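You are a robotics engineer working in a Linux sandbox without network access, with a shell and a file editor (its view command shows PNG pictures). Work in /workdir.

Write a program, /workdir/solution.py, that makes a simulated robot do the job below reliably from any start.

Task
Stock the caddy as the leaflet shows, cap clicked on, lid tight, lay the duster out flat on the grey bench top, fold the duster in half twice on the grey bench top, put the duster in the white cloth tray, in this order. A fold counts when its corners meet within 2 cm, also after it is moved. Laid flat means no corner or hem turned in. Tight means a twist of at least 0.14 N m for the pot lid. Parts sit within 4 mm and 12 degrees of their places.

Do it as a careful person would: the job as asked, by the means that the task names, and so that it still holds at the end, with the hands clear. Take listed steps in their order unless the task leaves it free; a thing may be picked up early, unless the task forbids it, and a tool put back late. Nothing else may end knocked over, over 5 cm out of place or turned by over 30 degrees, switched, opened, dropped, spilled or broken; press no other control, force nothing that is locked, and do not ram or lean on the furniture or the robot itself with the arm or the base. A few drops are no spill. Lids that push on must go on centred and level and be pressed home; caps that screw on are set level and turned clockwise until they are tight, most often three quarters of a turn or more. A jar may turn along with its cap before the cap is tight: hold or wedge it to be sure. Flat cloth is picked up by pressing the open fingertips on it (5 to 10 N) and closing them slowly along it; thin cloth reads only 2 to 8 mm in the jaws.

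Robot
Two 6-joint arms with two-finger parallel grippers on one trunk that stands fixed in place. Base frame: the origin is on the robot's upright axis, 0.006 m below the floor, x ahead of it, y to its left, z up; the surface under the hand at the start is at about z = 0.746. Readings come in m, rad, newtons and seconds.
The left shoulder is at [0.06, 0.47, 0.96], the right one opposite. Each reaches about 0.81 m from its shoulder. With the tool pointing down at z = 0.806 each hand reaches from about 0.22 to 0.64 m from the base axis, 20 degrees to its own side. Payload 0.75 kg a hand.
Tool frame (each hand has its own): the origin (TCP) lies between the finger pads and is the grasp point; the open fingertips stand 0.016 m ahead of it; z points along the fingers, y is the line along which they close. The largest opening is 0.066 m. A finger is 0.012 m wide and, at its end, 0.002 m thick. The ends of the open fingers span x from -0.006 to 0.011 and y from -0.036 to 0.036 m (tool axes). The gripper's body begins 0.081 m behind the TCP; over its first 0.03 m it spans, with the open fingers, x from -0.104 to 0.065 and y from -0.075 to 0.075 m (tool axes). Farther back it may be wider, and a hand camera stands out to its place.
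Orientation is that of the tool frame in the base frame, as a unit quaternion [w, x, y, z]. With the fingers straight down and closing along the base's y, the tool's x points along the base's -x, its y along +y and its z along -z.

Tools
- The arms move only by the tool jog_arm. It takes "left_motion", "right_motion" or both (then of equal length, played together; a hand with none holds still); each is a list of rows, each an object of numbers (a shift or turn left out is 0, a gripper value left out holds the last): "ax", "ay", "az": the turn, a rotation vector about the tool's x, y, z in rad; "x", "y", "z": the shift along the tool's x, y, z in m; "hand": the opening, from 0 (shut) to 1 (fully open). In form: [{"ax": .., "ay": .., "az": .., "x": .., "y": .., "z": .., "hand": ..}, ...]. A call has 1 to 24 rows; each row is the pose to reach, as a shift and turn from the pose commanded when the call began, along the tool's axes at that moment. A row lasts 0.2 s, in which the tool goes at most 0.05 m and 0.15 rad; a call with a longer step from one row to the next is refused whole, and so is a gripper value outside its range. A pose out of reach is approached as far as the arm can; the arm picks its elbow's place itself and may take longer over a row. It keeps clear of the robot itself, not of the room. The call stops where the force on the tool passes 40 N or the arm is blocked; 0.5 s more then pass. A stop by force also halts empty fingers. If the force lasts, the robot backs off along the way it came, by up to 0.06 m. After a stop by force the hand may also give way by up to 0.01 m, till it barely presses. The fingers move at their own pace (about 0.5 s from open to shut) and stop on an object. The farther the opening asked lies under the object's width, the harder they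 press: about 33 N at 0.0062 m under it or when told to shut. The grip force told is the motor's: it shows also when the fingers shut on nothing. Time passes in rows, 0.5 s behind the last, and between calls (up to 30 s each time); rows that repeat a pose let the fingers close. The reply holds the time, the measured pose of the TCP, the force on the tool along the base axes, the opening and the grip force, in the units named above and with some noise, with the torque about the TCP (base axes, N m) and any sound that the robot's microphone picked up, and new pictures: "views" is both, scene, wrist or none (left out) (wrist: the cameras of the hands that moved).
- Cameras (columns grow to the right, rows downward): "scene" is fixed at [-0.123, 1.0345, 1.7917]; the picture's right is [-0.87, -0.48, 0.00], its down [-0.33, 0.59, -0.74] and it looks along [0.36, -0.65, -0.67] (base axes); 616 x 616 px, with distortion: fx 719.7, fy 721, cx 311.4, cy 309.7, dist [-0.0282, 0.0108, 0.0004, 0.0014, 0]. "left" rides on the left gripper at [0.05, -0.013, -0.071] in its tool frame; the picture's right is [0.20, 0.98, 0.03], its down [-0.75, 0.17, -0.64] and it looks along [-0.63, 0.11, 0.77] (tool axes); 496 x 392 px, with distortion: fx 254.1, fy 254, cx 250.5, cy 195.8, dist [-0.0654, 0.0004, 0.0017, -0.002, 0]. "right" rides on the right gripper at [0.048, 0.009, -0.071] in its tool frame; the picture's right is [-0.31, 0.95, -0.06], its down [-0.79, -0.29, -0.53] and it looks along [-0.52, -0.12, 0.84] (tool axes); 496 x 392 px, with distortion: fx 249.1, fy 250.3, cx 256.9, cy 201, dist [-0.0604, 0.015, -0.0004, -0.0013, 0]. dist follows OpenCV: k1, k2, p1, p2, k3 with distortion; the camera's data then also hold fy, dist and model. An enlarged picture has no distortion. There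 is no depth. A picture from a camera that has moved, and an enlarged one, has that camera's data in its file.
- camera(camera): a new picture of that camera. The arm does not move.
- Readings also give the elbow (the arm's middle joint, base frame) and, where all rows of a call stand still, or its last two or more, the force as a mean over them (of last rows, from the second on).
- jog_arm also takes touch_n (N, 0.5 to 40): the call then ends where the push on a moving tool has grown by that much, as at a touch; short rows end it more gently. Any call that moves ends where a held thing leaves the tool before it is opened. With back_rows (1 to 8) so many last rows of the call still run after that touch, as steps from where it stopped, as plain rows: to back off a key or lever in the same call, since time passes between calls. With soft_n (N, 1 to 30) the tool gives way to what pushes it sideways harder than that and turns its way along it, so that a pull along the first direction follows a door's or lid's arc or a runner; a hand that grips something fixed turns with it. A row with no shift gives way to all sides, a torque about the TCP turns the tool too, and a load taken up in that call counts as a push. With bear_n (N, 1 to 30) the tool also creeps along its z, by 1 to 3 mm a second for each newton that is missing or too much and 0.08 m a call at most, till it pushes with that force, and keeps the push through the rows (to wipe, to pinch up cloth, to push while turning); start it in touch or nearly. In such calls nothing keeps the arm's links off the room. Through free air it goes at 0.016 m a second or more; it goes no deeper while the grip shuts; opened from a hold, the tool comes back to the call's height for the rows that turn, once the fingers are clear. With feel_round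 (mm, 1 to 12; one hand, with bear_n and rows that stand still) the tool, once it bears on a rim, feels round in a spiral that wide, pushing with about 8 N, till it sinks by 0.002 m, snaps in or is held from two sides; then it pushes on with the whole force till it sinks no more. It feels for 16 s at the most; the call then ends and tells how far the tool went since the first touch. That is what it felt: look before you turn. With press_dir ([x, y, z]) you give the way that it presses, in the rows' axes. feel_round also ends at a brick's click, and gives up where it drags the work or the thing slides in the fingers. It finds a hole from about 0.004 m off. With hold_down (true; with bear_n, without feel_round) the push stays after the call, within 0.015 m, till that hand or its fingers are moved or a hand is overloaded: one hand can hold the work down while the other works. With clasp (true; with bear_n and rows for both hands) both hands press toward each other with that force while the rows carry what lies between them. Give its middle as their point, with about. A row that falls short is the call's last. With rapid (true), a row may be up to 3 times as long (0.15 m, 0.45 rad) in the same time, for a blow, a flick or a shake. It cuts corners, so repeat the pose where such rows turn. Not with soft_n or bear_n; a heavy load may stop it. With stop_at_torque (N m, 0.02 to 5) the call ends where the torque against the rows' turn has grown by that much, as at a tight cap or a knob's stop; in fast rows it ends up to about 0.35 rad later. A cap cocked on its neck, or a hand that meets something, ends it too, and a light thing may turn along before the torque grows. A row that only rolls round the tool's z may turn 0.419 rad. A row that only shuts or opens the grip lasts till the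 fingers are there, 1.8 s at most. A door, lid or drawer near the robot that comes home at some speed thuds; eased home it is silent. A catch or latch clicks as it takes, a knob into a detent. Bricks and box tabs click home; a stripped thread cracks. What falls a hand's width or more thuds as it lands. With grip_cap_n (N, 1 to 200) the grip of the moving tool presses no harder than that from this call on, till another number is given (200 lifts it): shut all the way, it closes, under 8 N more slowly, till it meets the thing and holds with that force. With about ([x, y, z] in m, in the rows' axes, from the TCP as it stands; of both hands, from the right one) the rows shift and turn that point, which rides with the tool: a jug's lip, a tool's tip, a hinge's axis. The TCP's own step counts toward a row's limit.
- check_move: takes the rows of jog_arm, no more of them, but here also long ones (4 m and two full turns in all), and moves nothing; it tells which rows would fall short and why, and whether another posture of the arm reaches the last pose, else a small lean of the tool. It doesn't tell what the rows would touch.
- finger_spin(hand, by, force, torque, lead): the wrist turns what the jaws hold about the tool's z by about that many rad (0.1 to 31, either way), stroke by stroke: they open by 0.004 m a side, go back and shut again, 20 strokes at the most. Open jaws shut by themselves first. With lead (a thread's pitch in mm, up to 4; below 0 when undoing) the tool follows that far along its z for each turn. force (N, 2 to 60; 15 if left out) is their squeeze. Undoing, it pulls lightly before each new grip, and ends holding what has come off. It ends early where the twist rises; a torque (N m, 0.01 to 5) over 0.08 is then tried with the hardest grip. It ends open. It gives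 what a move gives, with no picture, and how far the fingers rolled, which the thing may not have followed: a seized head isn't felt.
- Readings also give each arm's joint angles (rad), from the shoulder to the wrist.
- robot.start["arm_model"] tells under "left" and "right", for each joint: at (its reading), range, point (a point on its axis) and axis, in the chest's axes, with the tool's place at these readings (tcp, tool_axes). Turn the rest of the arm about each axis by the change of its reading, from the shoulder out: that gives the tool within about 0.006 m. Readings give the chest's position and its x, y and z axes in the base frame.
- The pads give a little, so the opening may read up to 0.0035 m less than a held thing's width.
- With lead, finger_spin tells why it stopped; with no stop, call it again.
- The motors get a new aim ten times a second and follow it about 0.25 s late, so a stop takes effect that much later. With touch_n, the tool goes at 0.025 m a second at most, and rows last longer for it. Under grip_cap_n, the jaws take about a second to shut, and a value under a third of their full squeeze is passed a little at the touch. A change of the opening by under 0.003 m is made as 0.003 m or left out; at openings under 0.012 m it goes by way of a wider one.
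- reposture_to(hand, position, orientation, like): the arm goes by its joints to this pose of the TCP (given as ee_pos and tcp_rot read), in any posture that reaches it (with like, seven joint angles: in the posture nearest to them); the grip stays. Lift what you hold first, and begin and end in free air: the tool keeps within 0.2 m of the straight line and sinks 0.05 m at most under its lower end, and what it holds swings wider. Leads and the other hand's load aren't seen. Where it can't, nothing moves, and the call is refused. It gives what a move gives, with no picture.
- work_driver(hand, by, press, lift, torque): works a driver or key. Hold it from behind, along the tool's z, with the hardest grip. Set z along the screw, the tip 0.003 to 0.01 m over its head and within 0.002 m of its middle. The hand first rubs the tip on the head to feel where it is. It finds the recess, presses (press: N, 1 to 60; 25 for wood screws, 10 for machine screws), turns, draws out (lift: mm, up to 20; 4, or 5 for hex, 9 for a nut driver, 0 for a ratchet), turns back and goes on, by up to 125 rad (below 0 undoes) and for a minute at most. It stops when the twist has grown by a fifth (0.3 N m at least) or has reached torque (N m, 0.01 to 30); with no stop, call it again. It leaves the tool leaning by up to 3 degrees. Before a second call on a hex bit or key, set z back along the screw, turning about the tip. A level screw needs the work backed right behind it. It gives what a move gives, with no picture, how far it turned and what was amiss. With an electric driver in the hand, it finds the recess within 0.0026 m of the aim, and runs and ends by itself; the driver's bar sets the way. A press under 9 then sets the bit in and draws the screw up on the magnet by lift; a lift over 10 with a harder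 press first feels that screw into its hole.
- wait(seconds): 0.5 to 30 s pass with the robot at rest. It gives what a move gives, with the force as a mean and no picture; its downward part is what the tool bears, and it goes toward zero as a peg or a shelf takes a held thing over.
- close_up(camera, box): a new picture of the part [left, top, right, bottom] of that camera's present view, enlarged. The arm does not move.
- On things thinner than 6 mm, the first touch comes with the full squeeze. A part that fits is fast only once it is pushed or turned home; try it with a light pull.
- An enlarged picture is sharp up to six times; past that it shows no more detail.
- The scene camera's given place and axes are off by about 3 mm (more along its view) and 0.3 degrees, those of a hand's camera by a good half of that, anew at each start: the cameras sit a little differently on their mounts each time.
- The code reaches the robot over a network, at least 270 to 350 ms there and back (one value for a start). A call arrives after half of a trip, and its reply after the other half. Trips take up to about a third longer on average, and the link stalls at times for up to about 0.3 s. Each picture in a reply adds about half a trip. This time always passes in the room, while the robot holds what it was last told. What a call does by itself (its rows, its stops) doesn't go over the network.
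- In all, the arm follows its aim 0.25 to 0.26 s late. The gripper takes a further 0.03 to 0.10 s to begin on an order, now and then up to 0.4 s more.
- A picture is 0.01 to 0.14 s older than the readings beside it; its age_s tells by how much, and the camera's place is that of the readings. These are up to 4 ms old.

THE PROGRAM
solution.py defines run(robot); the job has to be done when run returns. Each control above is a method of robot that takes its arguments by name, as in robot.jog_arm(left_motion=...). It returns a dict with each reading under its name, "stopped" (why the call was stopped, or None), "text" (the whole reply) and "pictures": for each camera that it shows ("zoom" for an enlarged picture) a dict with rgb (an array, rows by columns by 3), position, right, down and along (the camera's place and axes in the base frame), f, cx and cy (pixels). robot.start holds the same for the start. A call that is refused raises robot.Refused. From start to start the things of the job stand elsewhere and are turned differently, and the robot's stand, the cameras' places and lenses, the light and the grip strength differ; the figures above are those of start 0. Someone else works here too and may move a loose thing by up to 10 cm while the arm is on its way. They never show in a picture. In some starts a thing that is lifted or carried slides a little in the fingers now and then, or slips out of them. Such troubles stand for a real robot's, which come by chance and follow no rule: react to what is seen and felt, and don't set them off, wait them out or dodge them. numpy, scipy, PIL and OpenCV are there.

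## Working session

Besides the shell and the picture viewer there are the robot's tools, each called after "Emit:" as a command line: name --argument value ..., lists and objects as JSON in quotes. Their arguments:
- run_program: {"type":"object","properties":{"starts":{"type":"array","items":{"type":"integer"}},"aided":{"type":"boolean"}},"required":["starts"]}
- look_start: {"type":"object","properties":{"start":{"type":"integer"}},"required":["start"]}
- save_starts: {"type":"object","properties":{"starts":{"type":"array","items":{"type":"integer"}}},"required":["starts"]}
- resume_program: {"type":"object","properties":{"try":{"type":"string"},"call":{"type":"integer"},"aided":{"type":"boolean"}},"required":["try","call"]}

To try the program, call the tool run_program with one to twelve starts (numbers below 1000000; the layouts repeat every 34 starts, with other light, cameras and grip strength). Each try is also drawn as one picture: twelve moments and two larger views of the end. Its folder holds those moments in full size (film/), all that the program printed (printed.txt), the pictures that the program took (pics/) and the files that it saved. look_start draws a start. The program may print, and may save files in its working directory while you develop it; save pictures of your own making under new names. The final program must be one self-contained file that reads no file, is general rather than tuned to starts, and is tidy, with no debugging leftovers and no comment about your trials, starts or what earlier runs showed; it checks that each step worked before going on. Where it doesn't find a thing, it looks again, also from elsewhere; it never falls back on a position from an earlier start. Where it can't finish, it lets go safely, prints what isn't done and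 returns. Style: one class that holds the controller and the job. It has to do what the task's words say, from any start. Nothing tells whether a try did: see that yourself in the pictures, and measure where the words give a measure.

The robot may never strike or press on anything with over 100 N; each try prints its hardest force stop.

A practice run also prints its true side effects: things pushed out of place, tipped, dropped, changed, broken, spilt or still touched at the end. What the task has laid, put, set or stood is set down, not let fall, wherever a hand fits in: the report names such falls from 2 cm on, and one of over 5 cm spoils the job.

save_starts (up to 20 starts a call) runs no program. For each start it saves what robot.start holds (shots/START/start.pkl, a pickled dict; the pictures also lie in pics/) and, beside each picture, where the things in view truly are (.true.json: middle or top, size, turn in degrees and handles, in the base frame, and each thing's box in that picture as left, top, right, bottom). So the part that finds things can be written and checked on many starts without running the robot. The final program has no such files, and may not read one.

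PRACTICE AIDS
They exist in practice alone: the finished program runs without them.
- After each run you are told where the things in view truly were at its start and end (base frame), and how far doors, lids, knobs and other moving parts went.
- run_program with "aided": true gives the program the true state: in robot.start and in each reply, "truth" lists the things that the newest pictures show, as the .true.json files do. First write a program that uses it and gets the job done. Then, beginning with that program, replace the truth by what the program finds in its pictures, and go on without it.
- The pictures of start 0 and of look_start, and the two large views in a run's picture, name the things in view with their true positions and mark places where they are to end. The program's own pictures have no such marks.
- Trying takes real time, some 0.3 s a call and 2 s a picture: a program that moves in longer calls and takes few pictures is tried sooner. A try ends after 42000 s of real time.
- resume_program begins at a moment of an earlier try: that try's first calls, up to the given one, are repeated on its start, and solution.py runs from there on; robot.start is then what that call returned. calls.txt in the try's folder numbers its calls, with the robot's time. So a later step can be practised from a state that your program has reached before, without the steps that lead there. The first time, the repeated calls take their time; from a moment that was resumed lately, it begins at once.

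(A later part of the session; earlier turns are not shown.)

View /workdir/tmp/o.png

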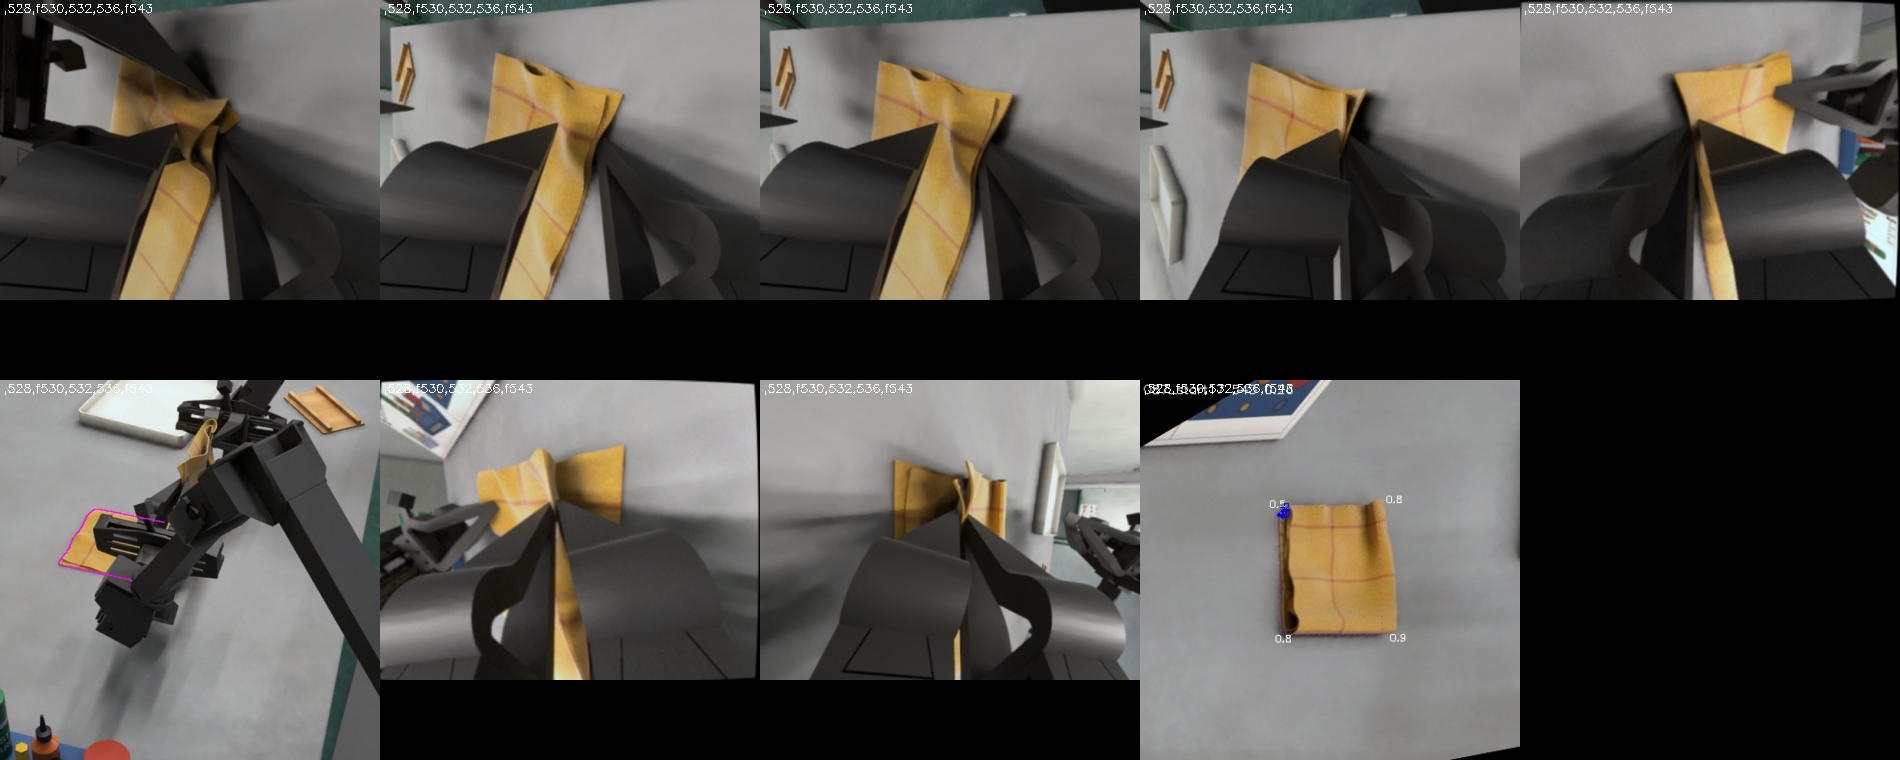

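```bash
cd /workdir && wc -l src/*.py && ls && ls tmp | head -100 && ls -d runs/* 2>/dev/null | tail -20
```

```text
   287 src/10_head.py
   443 src/20_vision.py
   186 src/30_control.py
    86 src/35_plan.py
   234 src/40_look.py
   187 src/50_find.py
   488 src/60_stock.py
   600 src/70_cloth.py
    78 src/90_job.py
  2589 total
build.py
dev
pics
py
runs
shots
solution.py
src
src_bak_059
src_bak_075
src_bak_082
src_bak_084
start0
tmp
a.png
a.py
b.png
b.py
b1.py
b2.py
b3.py
b4.py
b5.py
c.py
c0.py
cad.py
cl.py
col.py
d.py
drift.py
e.py
e1.py
f.py
f.sh
f1.py
f2.py
f3.py
g.sh
g1.py
h1.py
jj.py
k.py
kin.py
lag.py
last.sh
lay.py
lay2.py
lay3.py
layouts.png
lg.py
m0.png
m1.png
m2.png
m3.png
middle_fold.txt
mont.py
n.sh
o.png
o1.png
p1.py
plot.py
pnp.py
pnp2.py
prof.py
queue.txt
r11.py
r9.py
s.sh
s0.py
show.py
standard_fold.txt
t.py
tab.py
w1.py
w2.py
w3.py
w4.py
w5.py
w6.py
w7.py
w8.py
w9.py
x1.py
x2.py
x3.py
x4.py
x5.py
x5b.py
x6.py
x7.py
x8.py
x9.py
y1.py
y2.py
y3.py
y4.py
y5.py
y6.py
y7.py
y8.py
y9.py
z.py
z1.py
z2.py
z3.py
runs/079_start17
runs/080_start17
runs/081_start17
runs/082_start17
runs/083_start17
runs/084_start17
runs/085_start1
runs/085_start11
runs/085_start22
runs/085_start23
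runs/085_start24
runs/085_start25
runs/085_start27
runs/085_start3
runs/085_start4
runs/085_start7
runs/085_start8
runs/085_start9
runs/086_start4
runs/087_start17
```

```bash
cd /workdir && cat src/10_head.py src/90_job.py && cat tmp/y3.py && cat dev/harness.py && cat build.py
```

```text
"""Stock the mould care caddy, then spread, fold and put away the duster.

All lengths are in metres and all poses are 4 x 4 matrices.  The work frame is
the base frame as the scene camera sees it; both arms are calibrated into it by
looking at the caddy, whose shape is known.
"""
import functools
import itertools

import cv2
import numpy as np
from scipy import ndimage
from scipy.optimize import least_squares

EX, EY, UP = np.eye(3)
HANDS = ("left", "right")
OTHER = {"left": "right", "right": "left"}

# The arms.  The left one counts its three rolling joints the other way round.
SENSE = {"left": -1.0, "right": 1.0}
SHOULDER = {"left": np.array([0.06, 0.47, 0.96]), "right": np.array([0.06, -0.47, 0.96])}
UPPER_ARM, FOREARM, HAND_LENGTH, ELBOW_SET = 0.30586, 0.3, 0.19975, 0.19595
JOINTS = [0, 1, 3, 4, 5, 6]
JOINT_LOW = np.array([-2.2, -1.2, 0.5, -2.85, 0.22, -2.85])
JOINT_HIGH = np.array([2.2, 1.14, 2.72, 2.85, 2.0, 2.85])
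JOINT_SPARE = np.array([0.5, 0.075, 0.15, 0.18, 0.15, 0.18])
FRICTION_LAG = np.array([0.0025, 0.012, 0.0075, 0.005, 0.004, 0.0035])
GRAVITY_LAG = np.array([0.0, 0.01, 0.008, 0.0, 0.003, 0.0])
STIFFNESS = np.array([150.0, 265.0, 227.0, 78.0, 37.0, 10.0])
PLATFORM_EDGE, PLATFORM_TOP = 0.172, 0.885
OPENING = 0.066
TIP = 0.016
TIPS = np.array([0.003, 0.0, TIP])
PADS = np.array([0.003, 0.0, 0.01])

# The things.  Each has its origin in the middle of its foot and z along its axis.
BENCH_HEIGHT = 0.74
BENCH_SIZE = (1.18, 0.68)
TRAY_SIZE, TRAY_FLOOR = (0.24, 0.19, 0.025), 0.004
DUSTER_SIZE = np.array([0.272, 0.354, 0.0])
HEM_INSET = 0.03
SIDE_DEPTH = {"left": 0.022, "right": 0.016}
# The duster's rim with no, one and two folds: its least and most length and width, and its deepest dent.
FOLDED = [((0.343, 0.261), (0.374, 0.292), 0.013), ((0.34, 0.124), (0.368, 0.146), 0.018), ((0.164, 0.126), (0.188, 0.152), 0.018)]
REST_SIZE = (0.08, 0.13, 0.012)
REST_PLATE, REST_RAIL, RAIL_AT = (0.08, 0.13, 0.004), (0.008, 0.13, 0.012), 0.028
LEAFLET_WIDTH = 0.42
LEAFLET_RISE = np.array([0.0, 0.146, 0.267])
CADDY_SIZE = (0.19, 0.096, 0.03)
BOXES = {"caddy": CADDY_SIZE, "tray": TRAY_SIZE, "rest": REST_SIZE, "duster": (0.19, 0.19, 0.055)}
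HOLES = {"pot": (0.058, 0.018, 0.023), "oil": (-0.005, 0.018, 0.01485),
         "can": (-0.064, 0.018, 0.01835), "stone": (0.058, -0.031, 0.00935),
         "rod": (-0.005, -0.031, 0.00785), "brush": (-0.064, -0.031, 0.00835)}
RADIUS = {"can": 0.0175, "oil": 0.014, "pot": 0.022, "cap": 0.0175, "lid": 0.0235,
          "brush": 0.007, "rod": 0.006, "stone": 0.006}
HEIGHT = {"can": 0.101, "oil": 0.1, "pot": 0.052, "cap": 0.027, "lid": 0.0125,
          "brush": 0.112, "rod": 0.11, "stone": 0.1}
GRIP_AT = {"can": 0.064, "oil": 0.046, "pot": 0.037, "cap": 0.014, "lid": 0.009,
           "brush": 0.072, "rod": 0.086, "stone": 0.078}
TOW_AT = {"can": 0.054, "lid": 0.006}
LOW_GRIP_AT = {"brush": 0.038, "rod": 0.048, "stone": 0.042}
# The parts in the leaflet's order: their hole, and the heights of their foot when it
# is home, when it meets the rim and when it is clear of what it goes into or onto.
SEATS = {"can": ("can", 0.007, 0.03, 0.03), "oil": ("oil", 0.007, 0.03, 0.03),
         "pot": ("pot", 0.007, 0.03, 0.03), "cap": ("can", 0.087, 0.094, 0.108),
         "lid": ("pot", 0.0535, 0.059, 0.059), "brush": ("brush", 0.007, 0.03, 0.03),
         "rod": ("rod", 0.007, 0.03, 0.03), "stone": ("stone", 0.007, 0.03, 0.03)}
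STANDING = ("leaflet", "duster", "tray", "rest", "lid", "cap", "can", "oil", "pot")
LEANS = (0.0, 0.2, -0.2, 0.35, -0.4, 0.5, 0.65, 0.8, 0.95)
# Coloured bands: radius, from, to, colour, whether the lower and the upper face have it too.
BANDS = {"can": [(0.0176, 0.025, 0.074, "green", False, False), (0.005, 0.101, 0.101, "any", False, True)],
         "oil": [(0.014, 0.001, 0.058, "orange", True, True)],
         "pot": [(0.017, 0.052, 0.052, "yellow", False, True)],
         "cap": [(0.0175, 0.0, 0.0265, "green", True, True)],
         "lid": [(0.0235, 0.0, 0.012, "red", True, True)]}
# The bars: number of sides, length of the sided part, its colour.
BARS = {"brush": (8, 0.08, "red"), "rod": (6, 0.11, "brass"), "stone": (4, 0.1, "slate")}
BRISTLES = [(0.0062, 0.086, 0.112, "brass", False, True)]
# Colours after white balance: hue and its tolerance in degrees, least saturation.
HUES = {"blue": (216, 26, 0.28), "green": (136, 32, 0.2), "red": (1, 22, 0.33),
        "orange": (28, 19, 0.38), "yellow": (42, 21, 0.3), "wood": (34, 24, 0.2), "brass": (42, 21, 0.56),
        "cloth": (38, 30, 0.3)}
LOOK_ALIKES = (("can", "cap"), ("oil", "pot", "rest", "rod"), ("pot", "duster"), ("lid", "brush"))


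# ---------------------------------------------------------------- geometry

def unit(v):
    v = np.asarray(v, float)
    return v / (np.linalg.norm(v, axis=-1, keepdims=True) + 1e-12)


def length(v):
    return np.linalg.norm(v, axis=-1)


def flat(v):
    return np.asarray(v) * [1.0, 1.0, 0.0]


def bearing(v):
    return np.arctan2(v[1], v[0])


def heading(angle):
    return np.stack([np.cos(angle), np.sin(angle), np.zeros_like(angle, float)], -1)


def wrap(angle):
    return (angle + np.pi) % (2 * np.pi) - np.pi


def ramp(value, start, end):
    return np.clip((value - start) / (end - start), 0.0, 1.0)


def turn(vector):
    return cv2.Rodrigues(np.array(vector, float))[0]


def turn_vector(rotation):
    axis = (rotation - rotation.T)[[2, 0, 1], [1, 2, 0]] / 2
    cosine = (np.trace(rotation) - 1) / 2
    if cosine < -0.9:
        return cv2.Rodrigues(np.array(rotation))[0].ravel()
    return unit(axis) * np.arctan2(length(axis), cosine) if length(axis) > 1e-4 else axis


def about_z(angle):
    c, s = np.cos(angle), np.sin(angle)
    return np.array([[c, -s, 0.0], [s, c, 0.0], [0.0, 0.0, 1.0]])


def about_y(angle):
    c, s = np.cos(angle), np.sin(angle)
    return np.array([[c, 0.0, s], [0.0, 1.0, 0.0], [-s, 0.0, c]])


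def swing(start, end):
    """The shortest rotation that takes one direction to another."""
    axis = np.cross(unit(start), unit(end))
    return turn(unit(axis) * np.arctan2(length(axis), unit(start) @ unit(end)))


def pose(rotation, place):
    result = np.eye(4)
    result[:3, :3], result[:3, 3] = rotation, place
    return result


def inverse(frame):
    return pose(frame[:3, :3].T, -frame[:3, 3] @ frame[:3, :3])


def carry(frame, points):
    return np.asarray(points) @ frame[:3, :3].T + frame[:3, 3]


def shifted(frame, by):
    return pose(frame[:3, :3], frame[:3, 3] + by)


def hinge(rotation, pivot):
    return pose(rotation, pivot - rotation @ pivot)


def nudge(six):
    return pose(turn(six[:3]), six[3:6])


def six_of(frame):
    return np.r_[turn_vector(frame[:3, :3]), frame[:3, 3]]


def between(start, end, part):
    return start @ nudge(part * six_of(inverse(start) @ end))


def pointing_down(yaw, lean=0.0, toward=None):
    """A tool orientation: the camera faces along yaw, the fingers lean toward a bearing."""
    side = np.cross(heading(yaw if toward is None else toward), UP)
    return turn(lean * side) @ about_z(yaw) @ np.diag([-1.0, 1.0, -1.0])


def box_corners(size):
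    """The corners of a box that stands on the origin, the upper four first, clockwise."""
    signs = [(1, 1), (1, -1), (-1, -1), (-1, 1)]
    return np.array([[x / 2, y / 2, z] for z in (1, 0) for x, y in signs]) * size


def segment_gap(points, start, end):
    along = end - start
    part = np.clip(((points - start) * along).sum(-1) / ((along ** 2).sum(-1) + 1e-12), 0, 1)
    return length(points - start - part[..., None] * along)


def arm_frames(hand, q):
    """The elbow's place and the tool's pose at these joint angles."""
    sense = SENSE[hand]
    waist = about_z(sense * q[0])
    forearm = waist @ about_y(q[1] + q[2])
    tool = forearm @ about_z(sense * q[3]) @ about_y(q[4]) @ about_z(sense * q[5])
    elbow = SHOULDER[hand] + UPPER_ARM * waist @ about_y(q[1] + ELBOW_SET)[:, 2]
    return elbow, pose(tool, elbow + FOREARM * forearm[:, 2] + HAND_LENGTH * tool[:, 2])


def forward(hand, q):
    return arm_frames(hand, q)[1]


def backward(hand, tool):
    """Joint angles for a tool pose, elbow up; out of reach the arm comes out straight."""
    sense = SENSE[hand]
    wrist = tool[:3, 3] - HAND_LENGTH * tool[:3, 2] - SHOULDER[hand]
    cosine = (wrist @ wrist - UPPER_ARM ** 2 - FOREARM ** 2) / (2 * UPPER_ARM * FOREARM)
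    bend = np.arccos(min(max(cosine, -1.0), 1.0))
    rise = (np.arctan2(np.hypot(wrist[0], wrist[1]), wrist[2])
            - np.arctan2(FOREARM * np.sin(bend), UPPER_ARM + FOREARM * np.cos(bend)))
    rest = (about_z(bearing(wrist)) @ about_y(rise + bend)).T @ tool[:3, :3]
    return np.array([sense * bearing(wrist), rise - ELBOW_SET, bend + ELBOW_SET,
                     sense * bearing(rest[:, 2]), np.arccos(min(max(rest[2, 2], -1.0), 1.0)),
                     sense * np.arctan2(rest[2, 1], -rest[2, 0])])


def joint_rates(hand, q, point=(0.0, 0.0, 0.0)):
    """How the tool turns, and a point that rides with it moves, with each joint."""
    here = forward(hand, q)
    moved = [forward(hand, q + 1e-5 * step) for step in np.eye(6)]
    return np.array([np.r_[turn_vector(tool[:3, :3] @ here[:3, :3].T), carry(tool, point) - carry(here, point)]
                     for tool in moved]).T / 1e-5


def joint_room(q):
    """How far a posture stays inside the range that the arm works well in."""
    return min((q - JOINT_LOW).min(), (JOINT_HIGH - q).min())


@functools.lru_cache(maxsize=None)
def hand_points(width):
    """Points on the hand's surface, in tool axes, at this opening."""
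    sections = np.array([(-0.06, -0.026, 0.027, 0.007, 0.028), (-0.04, -0.026, 0.027, 0.007, 0.026),
                         (-0.02, -0.017, 0.016, 0.004, 0.019), (-0.003, -0.009, 0.012, 0.0, 0.01),
                         (0.007, -0.005, 0.01, 0.0, 0.005), (TIP, 0.0, 0.007, 0.0, 0.002)])
    half = []
    for z in np.arange(TIP, -0.06, -0.0065):
        back, front, inner, outer = (np.interp(z, sections[:, 0], column) for column in sections.T[1:])
        half += [(x, width / 2 + outer, z) for x in np.linspace(back, front, int((front - back) / 0.008) + 2)]
        half += [(x, width / 2 + y, z) for x in (back, front) for y in (inner, (inner + outer) / 2)]
    half += itertools.product((-0.022, 0.0, 0.022), (0.0, 0.025, 0.05, 0.076), (-0.073, -0.098))
    half += itertools.product((0.045, 0.064), (0.0, 0.027), (-0.072, -0.09))
    half += [(x, y, z) for y in (0.0, 0.025) for x, z in
             [(-0.04, -0.086), (-0.07, -0.112), (-0.09, -0.103), (-0.106, -0.096), (-0.116, -0.118),
              (-0.075, -0.137), (-0.035, -0.17), (0.03, -0.17)]]
    return np.vstack([half, np.array(half) * [1, -1, 1]])


def grip_of(along, lean, ahead=0.0):
    """The pose in the tool's frame of a thing that is held so far from its foot, at this lean."""
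    rotation = about_y(lean) @ np.diag([-1.0, 1.0, -1.0])
    return pose(rotation, PADS + ahead * UP - along * rotation[:, 2])


def body_points(name):
    """Points on the surface of a round thing."""
    ring = RADIUS[name] * heading(np.arange(8) * np.pi / 4)
    return np.vstack([ring + part * HEIGHT[name] * UP for part in (0.0, 0.25, 0.5, 0.75, 1.0)])


def distance_to(name, frame, points):
    """How far points are from a thing; below zero inside it."""
    x, y, z = carry(inverse(frame), points).T
    if name in RADIUS:
        radius = RADIUS[name] + 0.001 * (name in BARS)
        if name == "oil":
            radius = np.interp(z, (0.06, 0.072, 0.081, 0.084), (radius, 0.009, 0.009, 0.005))
        gaps = [np.hypot(x, y) - radius, z - HEIGHT[name], -z]
    elif name == "leaflet":
        slope = unit(LEAFLET_RISE)
        gaps = [np.abs(x) - LEAFLET_WIDTH / 2, z * slope[1] - y * slope[2] - 0.005, z - LEAFLET_RISE[2]]
    else:
        size = BOXES[name]
        gaps = [np.abs(x) - size[0] / 2, np.abs(y) - size[1] / 2, z - size[2]]
        if name == "rest":
            gaps[2] = np.clip(np.abs(np.abs(x) - RAIL_AT) - REST_RAIL[0] / 2, gaps[2], z - REST_PLATE[2])
        elif name == "tray":
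            gaps[2] = np.clip(-np.maximum(*gaps[:2]) - 0.004, gaps[2], z - 0.004)
    return np.linalg.norm(np.maximum(gaps, 0), axis=0) + np.minimum(np.max(gaps, 0), 0)

    # ------------------------------------------------------------ the job

    def recover(self):
        """After a mishap: note what the hands have lost, and raise them."""
        self.call("wait", seconds=1.0)
        laden = {hand: self.tips(hand) for hand in HANDS if self.site is not None and self.holds_cloth(hand)}
        if laden:
            self.sweep([{hand: shifted(tips, min(0.0, self.level + 0.03 - tips[2, 3]) * UP) for hand, tips in laden.items()}])
        for hand in HANDS:
            if self.held[hand] and not self.holds(hand, self.held[hand][0]):
                self.lost[self.held[hand][0]] = flat(self.load_pose(hand)[:3, 3]) + self.level * UP
                self.held[hand] = None
            if not self.held[hand]:
                self.set_jaws(hand, self.width(hand) + 0.012)
            tool = self.tool(hand)
            tips = carry(tool, TIPS)
            if tips[2] < self.level + 0.15:
                self.slide(hand, self.within_reach(hand, tool[:3, :3], flat(tips) + (self.level + 0.17) * UP))
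        if "caddy" in self.lost:
            self.refind_caddy()
            del self.lost["caddy"]

    def achieve(self, step, *arguments, tries=8):
        """Do a step, again if something goes wrong."""
        for self.mishaps in range(tries):
            try:
                if self.mishaps:
                    self.recover()
                return step(*arguments)
            except (RuntimeError, self.robot.Refused) as error:
                self.note('FAILED', step.__name__, arguments, error)  #D
                trouble = error
        raise RuntimeError(trouble)

    def prepare(self):
        """Find the things and calibrate the arms."""
        self.find_caddy()
        self.find_bench()
        self.survey(STANDING, self.bench[:3, 3], 1)
        for hand in (OTHER[self.stocker], self.stocker):
            self.travel(OTHER[hand], self.resting_posture(OTHER[hand], away_from=self.caddy_corners() + 0.2 * UP))
            if not self.calibrate(hand):
                raise RuntimeError(f"the {hand} hand's camera doesn't see the caddy")
        if self.refind_caddy() > 0.004:
            raise RuntimeError("the caddy was moved")
        missing = [name for name in STANDING if name not in self.place]
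        if missing:
            self.survey(missing, self.place["caddy"][:3, 3] / 2 + self.bench[:3, 3] / 2 - 0.1 * EX, 8)

    def locate(self, name):
        """Find a thing whose place is not known."""
        near = self.lost.get(name, self.bench[:3, 3])
        if name in BARS:
            if name not in self.lost and "rest" not in self.place:
                self.locate("rest")
            near = self.lost.pop(name, None)
            self.find_bars([bar for bar in BARS if bar not in self.seated],
                           self.place["rest"][:3, 3] if near is None else near)
        else:
            self.survey([name], near)
        if name not in self.place:
            raise RuntimeError(f"the {name} was not found")

    def stock(self, name):
        hand, helper = self.stocker, OTHER[self.stocker]
        for _ in range(8):
            if name in self.seated:
                return self.check_seat(hand, name)
            if self.held[hand]:
                self.fit_in(hand)
            elif self.held[helper]:
                (self.hand_over if name in BARS else self.put_aside)(helper)
            elif name in self.place:
                (self.fetch_bar if name in BARS else self.fetch)(name)
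            else:
                self.locate(name)
        raise RuntimeError(f"the {name} is not in its place")
def experiment(j):
    if not j.seated:
        j.achieve(j.prepare,tries=3);j.mark('cal')
        for n in SEATS:
            j.achieve(j.stock,n,tries=6)
            if n=='lid': j.achieve(j.tighten_lid,tries=2);j.mark('tight')
        j.park(j.caddy_corners());j.mark('stocked')
    if j.site is None: j.achieve(j.find_tray,tries=2);j.achieve(j.clear_site,tries=2);j.mark('site')
    j.achieve(j.fold_duster,tries=3);j.mark('folded');j.achieve(j.put_away,tries=2);j.mark('end')
import pickle, time, os, traceback
np.set_printoptions(suppress=True, linewidth=220, precision=2)
TRUE = dict(caddy='care caddy', can='spray can', pot='grease pot', oil='oil bottle', brush='wire brush', rod='brass rod', stone='polishing stone', cap='can cap', lid='pot lid', duster='duster', tray='white cloth tray', rest='tool rest', bench='grey bench top', leaflet='leaflet')
V = {}
class Dev(Job):
    def __init__(self, robot, state=None):
        self.log = []; self.n = 0; self.truth = {t['name']: t for t in robot.start.get('truth', [])}; self.t0 = time.time()
        if state is None: Job.__init__(self, robot)
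        else:
            self.__dict__.update(pickle.load(open(state, 'rb'))); self.robot = robot; self.now.update(robot.start); self.__dict__.setdefault('going', {h: np.zeros(6) for h in HANDS}); self.__dict__.setdefault('lost', {}); self.__dict__.setdefault('folds', 0); self.stocker = 'left'; self.__dict__.setdefault('mishaps', 0); self.__dict__.setdefault('lid_turn', 0); self.__dict__.setdefault('caddy_home', self.place['caddy']); self.grey = {(c, z): self.grey.get((c, z), self.grey.get(c)).copy() for c in self.wide for z in (False, True)}
    def call(self, control, **k):
        t = time.time(); aim = {h: self.aim[h].copy() for h in HANDS}
        r = Job.call(self, control, **k); self.n += 1
        self.truth.update({t['name']: t for t in r.get('truth', [])})
        e = dict(n=self.n, control=control, args=k, reply={a: b for a, b in r.items() if a != 'pictures'}, real=time.time() - t, aim=aim, tool={h: self.tool(h) for h in HANDS}, q=dict(self.q))
        if 'camera' in k: e['frame'] = self.camera_frame(k['camera']); e['grey'] = self.grey[k['camera'], control == 'close_up'].copy()
        self.log.append(e)
        extra = [l for l in r['text'].split('\n') if not l.startswith(('time', 'left_', 'right_', 'chest', 'left joints', 'right joints', 'stops so far', 'stopped in')) and 'stops so far' not in l and 'of its own' not in l and l.strip() not in ('', 'taken')]
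        if extra or r['stopped']: self.note('   >>', control, r['stopped'], '|', ' / '.join(extra))
        return r
    def note(self, *a):
        with open('notes.txt', 'a') as f: print(f"[{self.n} {self.now.get('time')}]", *[round(float(x), 4) if isinstance(x, (float, np.floating)) else x for x in a], file=f)
    def mark(self, name):
        d = {k: v for k, v in self.__dict__.items() if k not in ('robot', 'log', 't0')}; d['now'] = {k: v for k, v in self.now.items() if k != 'pictures'}
        pickle.dump(d, open(f'state_{self.n}_{name}.pkl', 'wb')); self.note('MARK', name, 'real', round(time.time() - self.t0), 'cpu', round(time.process_time()))
    def true(self, name):
        t = self.truth.get(TRUE[name]) or self.truth.get('cloth tray' if name == 'tray' else '')
        return t
    def adopt_truth(self, names=('can','pot','oil','cap','lid','tray','rest','leaflet')):
        c = self.true('caddy'); self.off = self.place['caddy'][:3, 3] - (np.array(c['centre']) - [0, 0, .015])
        for n in names:
            t = self.truth.get('cloth tray') if n == 'tray' else self.true(n)
            if t is None: continue
            p = np.array(t['centre']) + self.off; p[2] = self.level; R = about_z(np.radians(t.get('yaw', 0)))
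            if n == 'leaflet': p = p - R @ [0, .085, 0]
            self.place[n] = pose(R, p)
    def to_true(self):
        c = self.caddy0; return pose(about_z(np.radians(c[0]['yaw'])), np.array(c[0]['centre']) - [0, 0, .015]) @ inverse(c[1])
    def miss(self, name, frame):
        if not hasattr(self, 'caddy0'): self.caddy0 = (self.true('caddy'), self.place['caddy'])
        t = self.truth.get('cloth tray') if name == 'tray' else self.true(name)
        if not t or not self.caddy0[0]: return ''
        c = np.array(t['centre']); mine = carry(self.to_true(), self.extent(name, frame).mean(0))
        return 'vs truth', ((mine - c) * 1000).round(1).tolist(), t.get('yaw'), t.get('tilt')
    def draw(self, view, outline, frame, tag):
        im = (view['image'] * 150).clip(0, 255).astype(np.uint8)[..., ::-1].copy()
        for o, f in zip(*((outline, frame) if isinstance(outline, list) else ([outline], [frame]))):
            for e in o(carry(inverse(f), view['eye'])):
                for p in project(view, carry(f, e[0])): cv2.circle(im, tuple(int(v) for v in np.clip(p, -9, 9999) + .5), 1, (255, 0, 255), -1)
        cv2.imwrite(f'fit_{self.n:03d}_{len(os.listdir(".")):03d}_{tag}.jpg', im)
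    def cloth_note(self, view, rim, tag='cloth'):
        d = self.true('duster'); c = np.r_[(rim.min(0) + rim.max(0))[:2] / 2, self.level]; H = .26; cell = .0013
        g = level_grid(c, H, cell)[::-1, ::-1].transpose(1, 0, 2); im = (sample(view['image'], project(view, g)) * 150).clip(0, 255).astype(np.uint8)[..., ::-1].copy()
        P = lambda p: (int((H - p[1] + c[1]) / cell + .5), int((H - p[0] + c[0]) / cell + .5))
        for p in rim[::4]: im[min(P(p)[1], len(im) - 1), min(P(p)[0], len(im) - 1)] = (255, 0, 255)
        for t, b, a, s in rim_corners(rim): cv2.putText(im, f'{s:.1f}', P(t - .012 * (a + b)), 0, .35, (255, 255, 255))
        box = rim_box(rim); own = []
        if d:
            own = carry(inverse(self.to_true()), np.array(d['own_corners']))
            for i, p in enumerate(own): cv2.circle(im, P(p), 2, (255, 0, 0), -1); cv2.putText(im, str(i), P(p), 0, .4, (255, 0, 0))
            own = ((own - self.level * UP) * 1000).round().astype(int).tolist()
        cv2.putText(im, f'{os.getcwd()[-11:]} {self.n} {d and d.get("lies_open")}', (3, 14), 0, .45, (255, 255, 255))
        cv2.imwrite(f'fit_{self.n:03d}_{tag}.jpg', im)
        self.note(tag, 'area', round(ring_area(rim) / .0972, 3), 'sides', (length(np.roll(box, -1, 0) - box) * 1000).round(), 'dent', round(1000 * length(even_ring(box)[:, None] - rim).min(1).max()), '|', d and (d.get('lies_open'), round(1000 * (d['top_z'] - self.caddy0[0]['centre'][2] + .015))), own, own and d['lies_open'] < .6 and ('GAP', [int(length(np.array(own[a]) - own[b])) for a, b in ((0, 3), (1, 2), (0, 1), (2, 3), (0, 2), (1, 3))]) or '')
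    def own(self):
        d = self.true('duster')
        return d and ((carry(inverse(self.to_true()), np.array(d['own_corners'])) - self.level * UP) * 1000).round().astype(int).tolist()
    def snap(self, tag, p, s=(.11, .11, .04)):
        if V.get('snap', 1): self.look('scene', p + box_corners(s)); self.note('   SNAP', tag, self.own(), [self.width(h) for h in HANDS], [int((self.tips(h)[2, 3] - self.level) * 1e3) for h in HANDS])
    def peek(self, h, *a):
        p, q = (carry(self.tool(k), hand_points(round(self.width(k), 3))) for k in HANDS)
        if V.get('snap', 1): self.look(h)
        self.note('   SNAP' if V.get('snap', 1) else '   peek', h, self.own(), self.width(h), round(length(p[:, None] - q).min() * 1000), self.force(h), *a)
    def done(self): pickle.dump(self.log, open('log.pkl', 'wb'))
def find_state(robot):
    import glob
    if not robot.start.get('time'): return None
    best = []
    for f in glob.glob('/workdir/runs/*/state_*.pkl'):
        if not any(k in f for k in globals().get('MARKS', ('stocked',))): continue
        now = pickle.load(open(f, 'rb'))['now']
        best.append((abs(now['time'] - robot.start['time']) * .002 + sum(length(np.array(now[h + '_ee_pos']) - robot.start[h + '_ee_pos']) for h in HANDS), -os.path.getmtime(f), f))
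    open('notes.txt', 'a').write(f'STATE {min(best)}\n')
    return min(best)[2]
def run(robot):
    job = Dev(robot, globals().get('STATE') or find_state(robot))
    try: experiment(job)
    except Exception: job.note(traceback.format_exc()); print(traceback.format_exc()[-600:])
    finally: job.done()
def next_variant():
    L = open('/workdir/tmp/queue.txt').read().strip().split('\n'); open('/workdir/tmp/queue.txt', 'w').write('\n'.join(L[1:] + L[:1]))
    open('notes.txt', 'a').write('VARIANT ' + L[0] + '\n'); return eval('dict(' + L[0] + ')')
def at_call(j, run, n):
    j.n = n
    for h in HANDS: j.q[h] = j.read_joints(h)
    j.aim = [e for e in pickle.load(open(f'/workdir/runs/{run}/log.pkl', 'rb')) if e['n'] == n + 1][0]['aim']
"""Join the source parts into solution.py; with an experiment file, add the development harness."""
import sys,glob,re
parts=''.join(open(f).read() for f in sorted(glob.glob('/workdir/src/[0-9]*.py')))
if len(sys.argv)>1:
    text=parts+'\n'+open('/workdir/dev/harness.py').read()
    open('/workdir/dev/lib.py','w').write(text)
    if sys.argv[1]!='-': open('/workdir/solution.py','w').write(text+'\n'+open(sys.argv[1]).read())
else:
    open('/workdir/solution.py','w').write(''.join(l for l in parts.splitlines(True) if not l.rstrip().endswith('#D')))
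```

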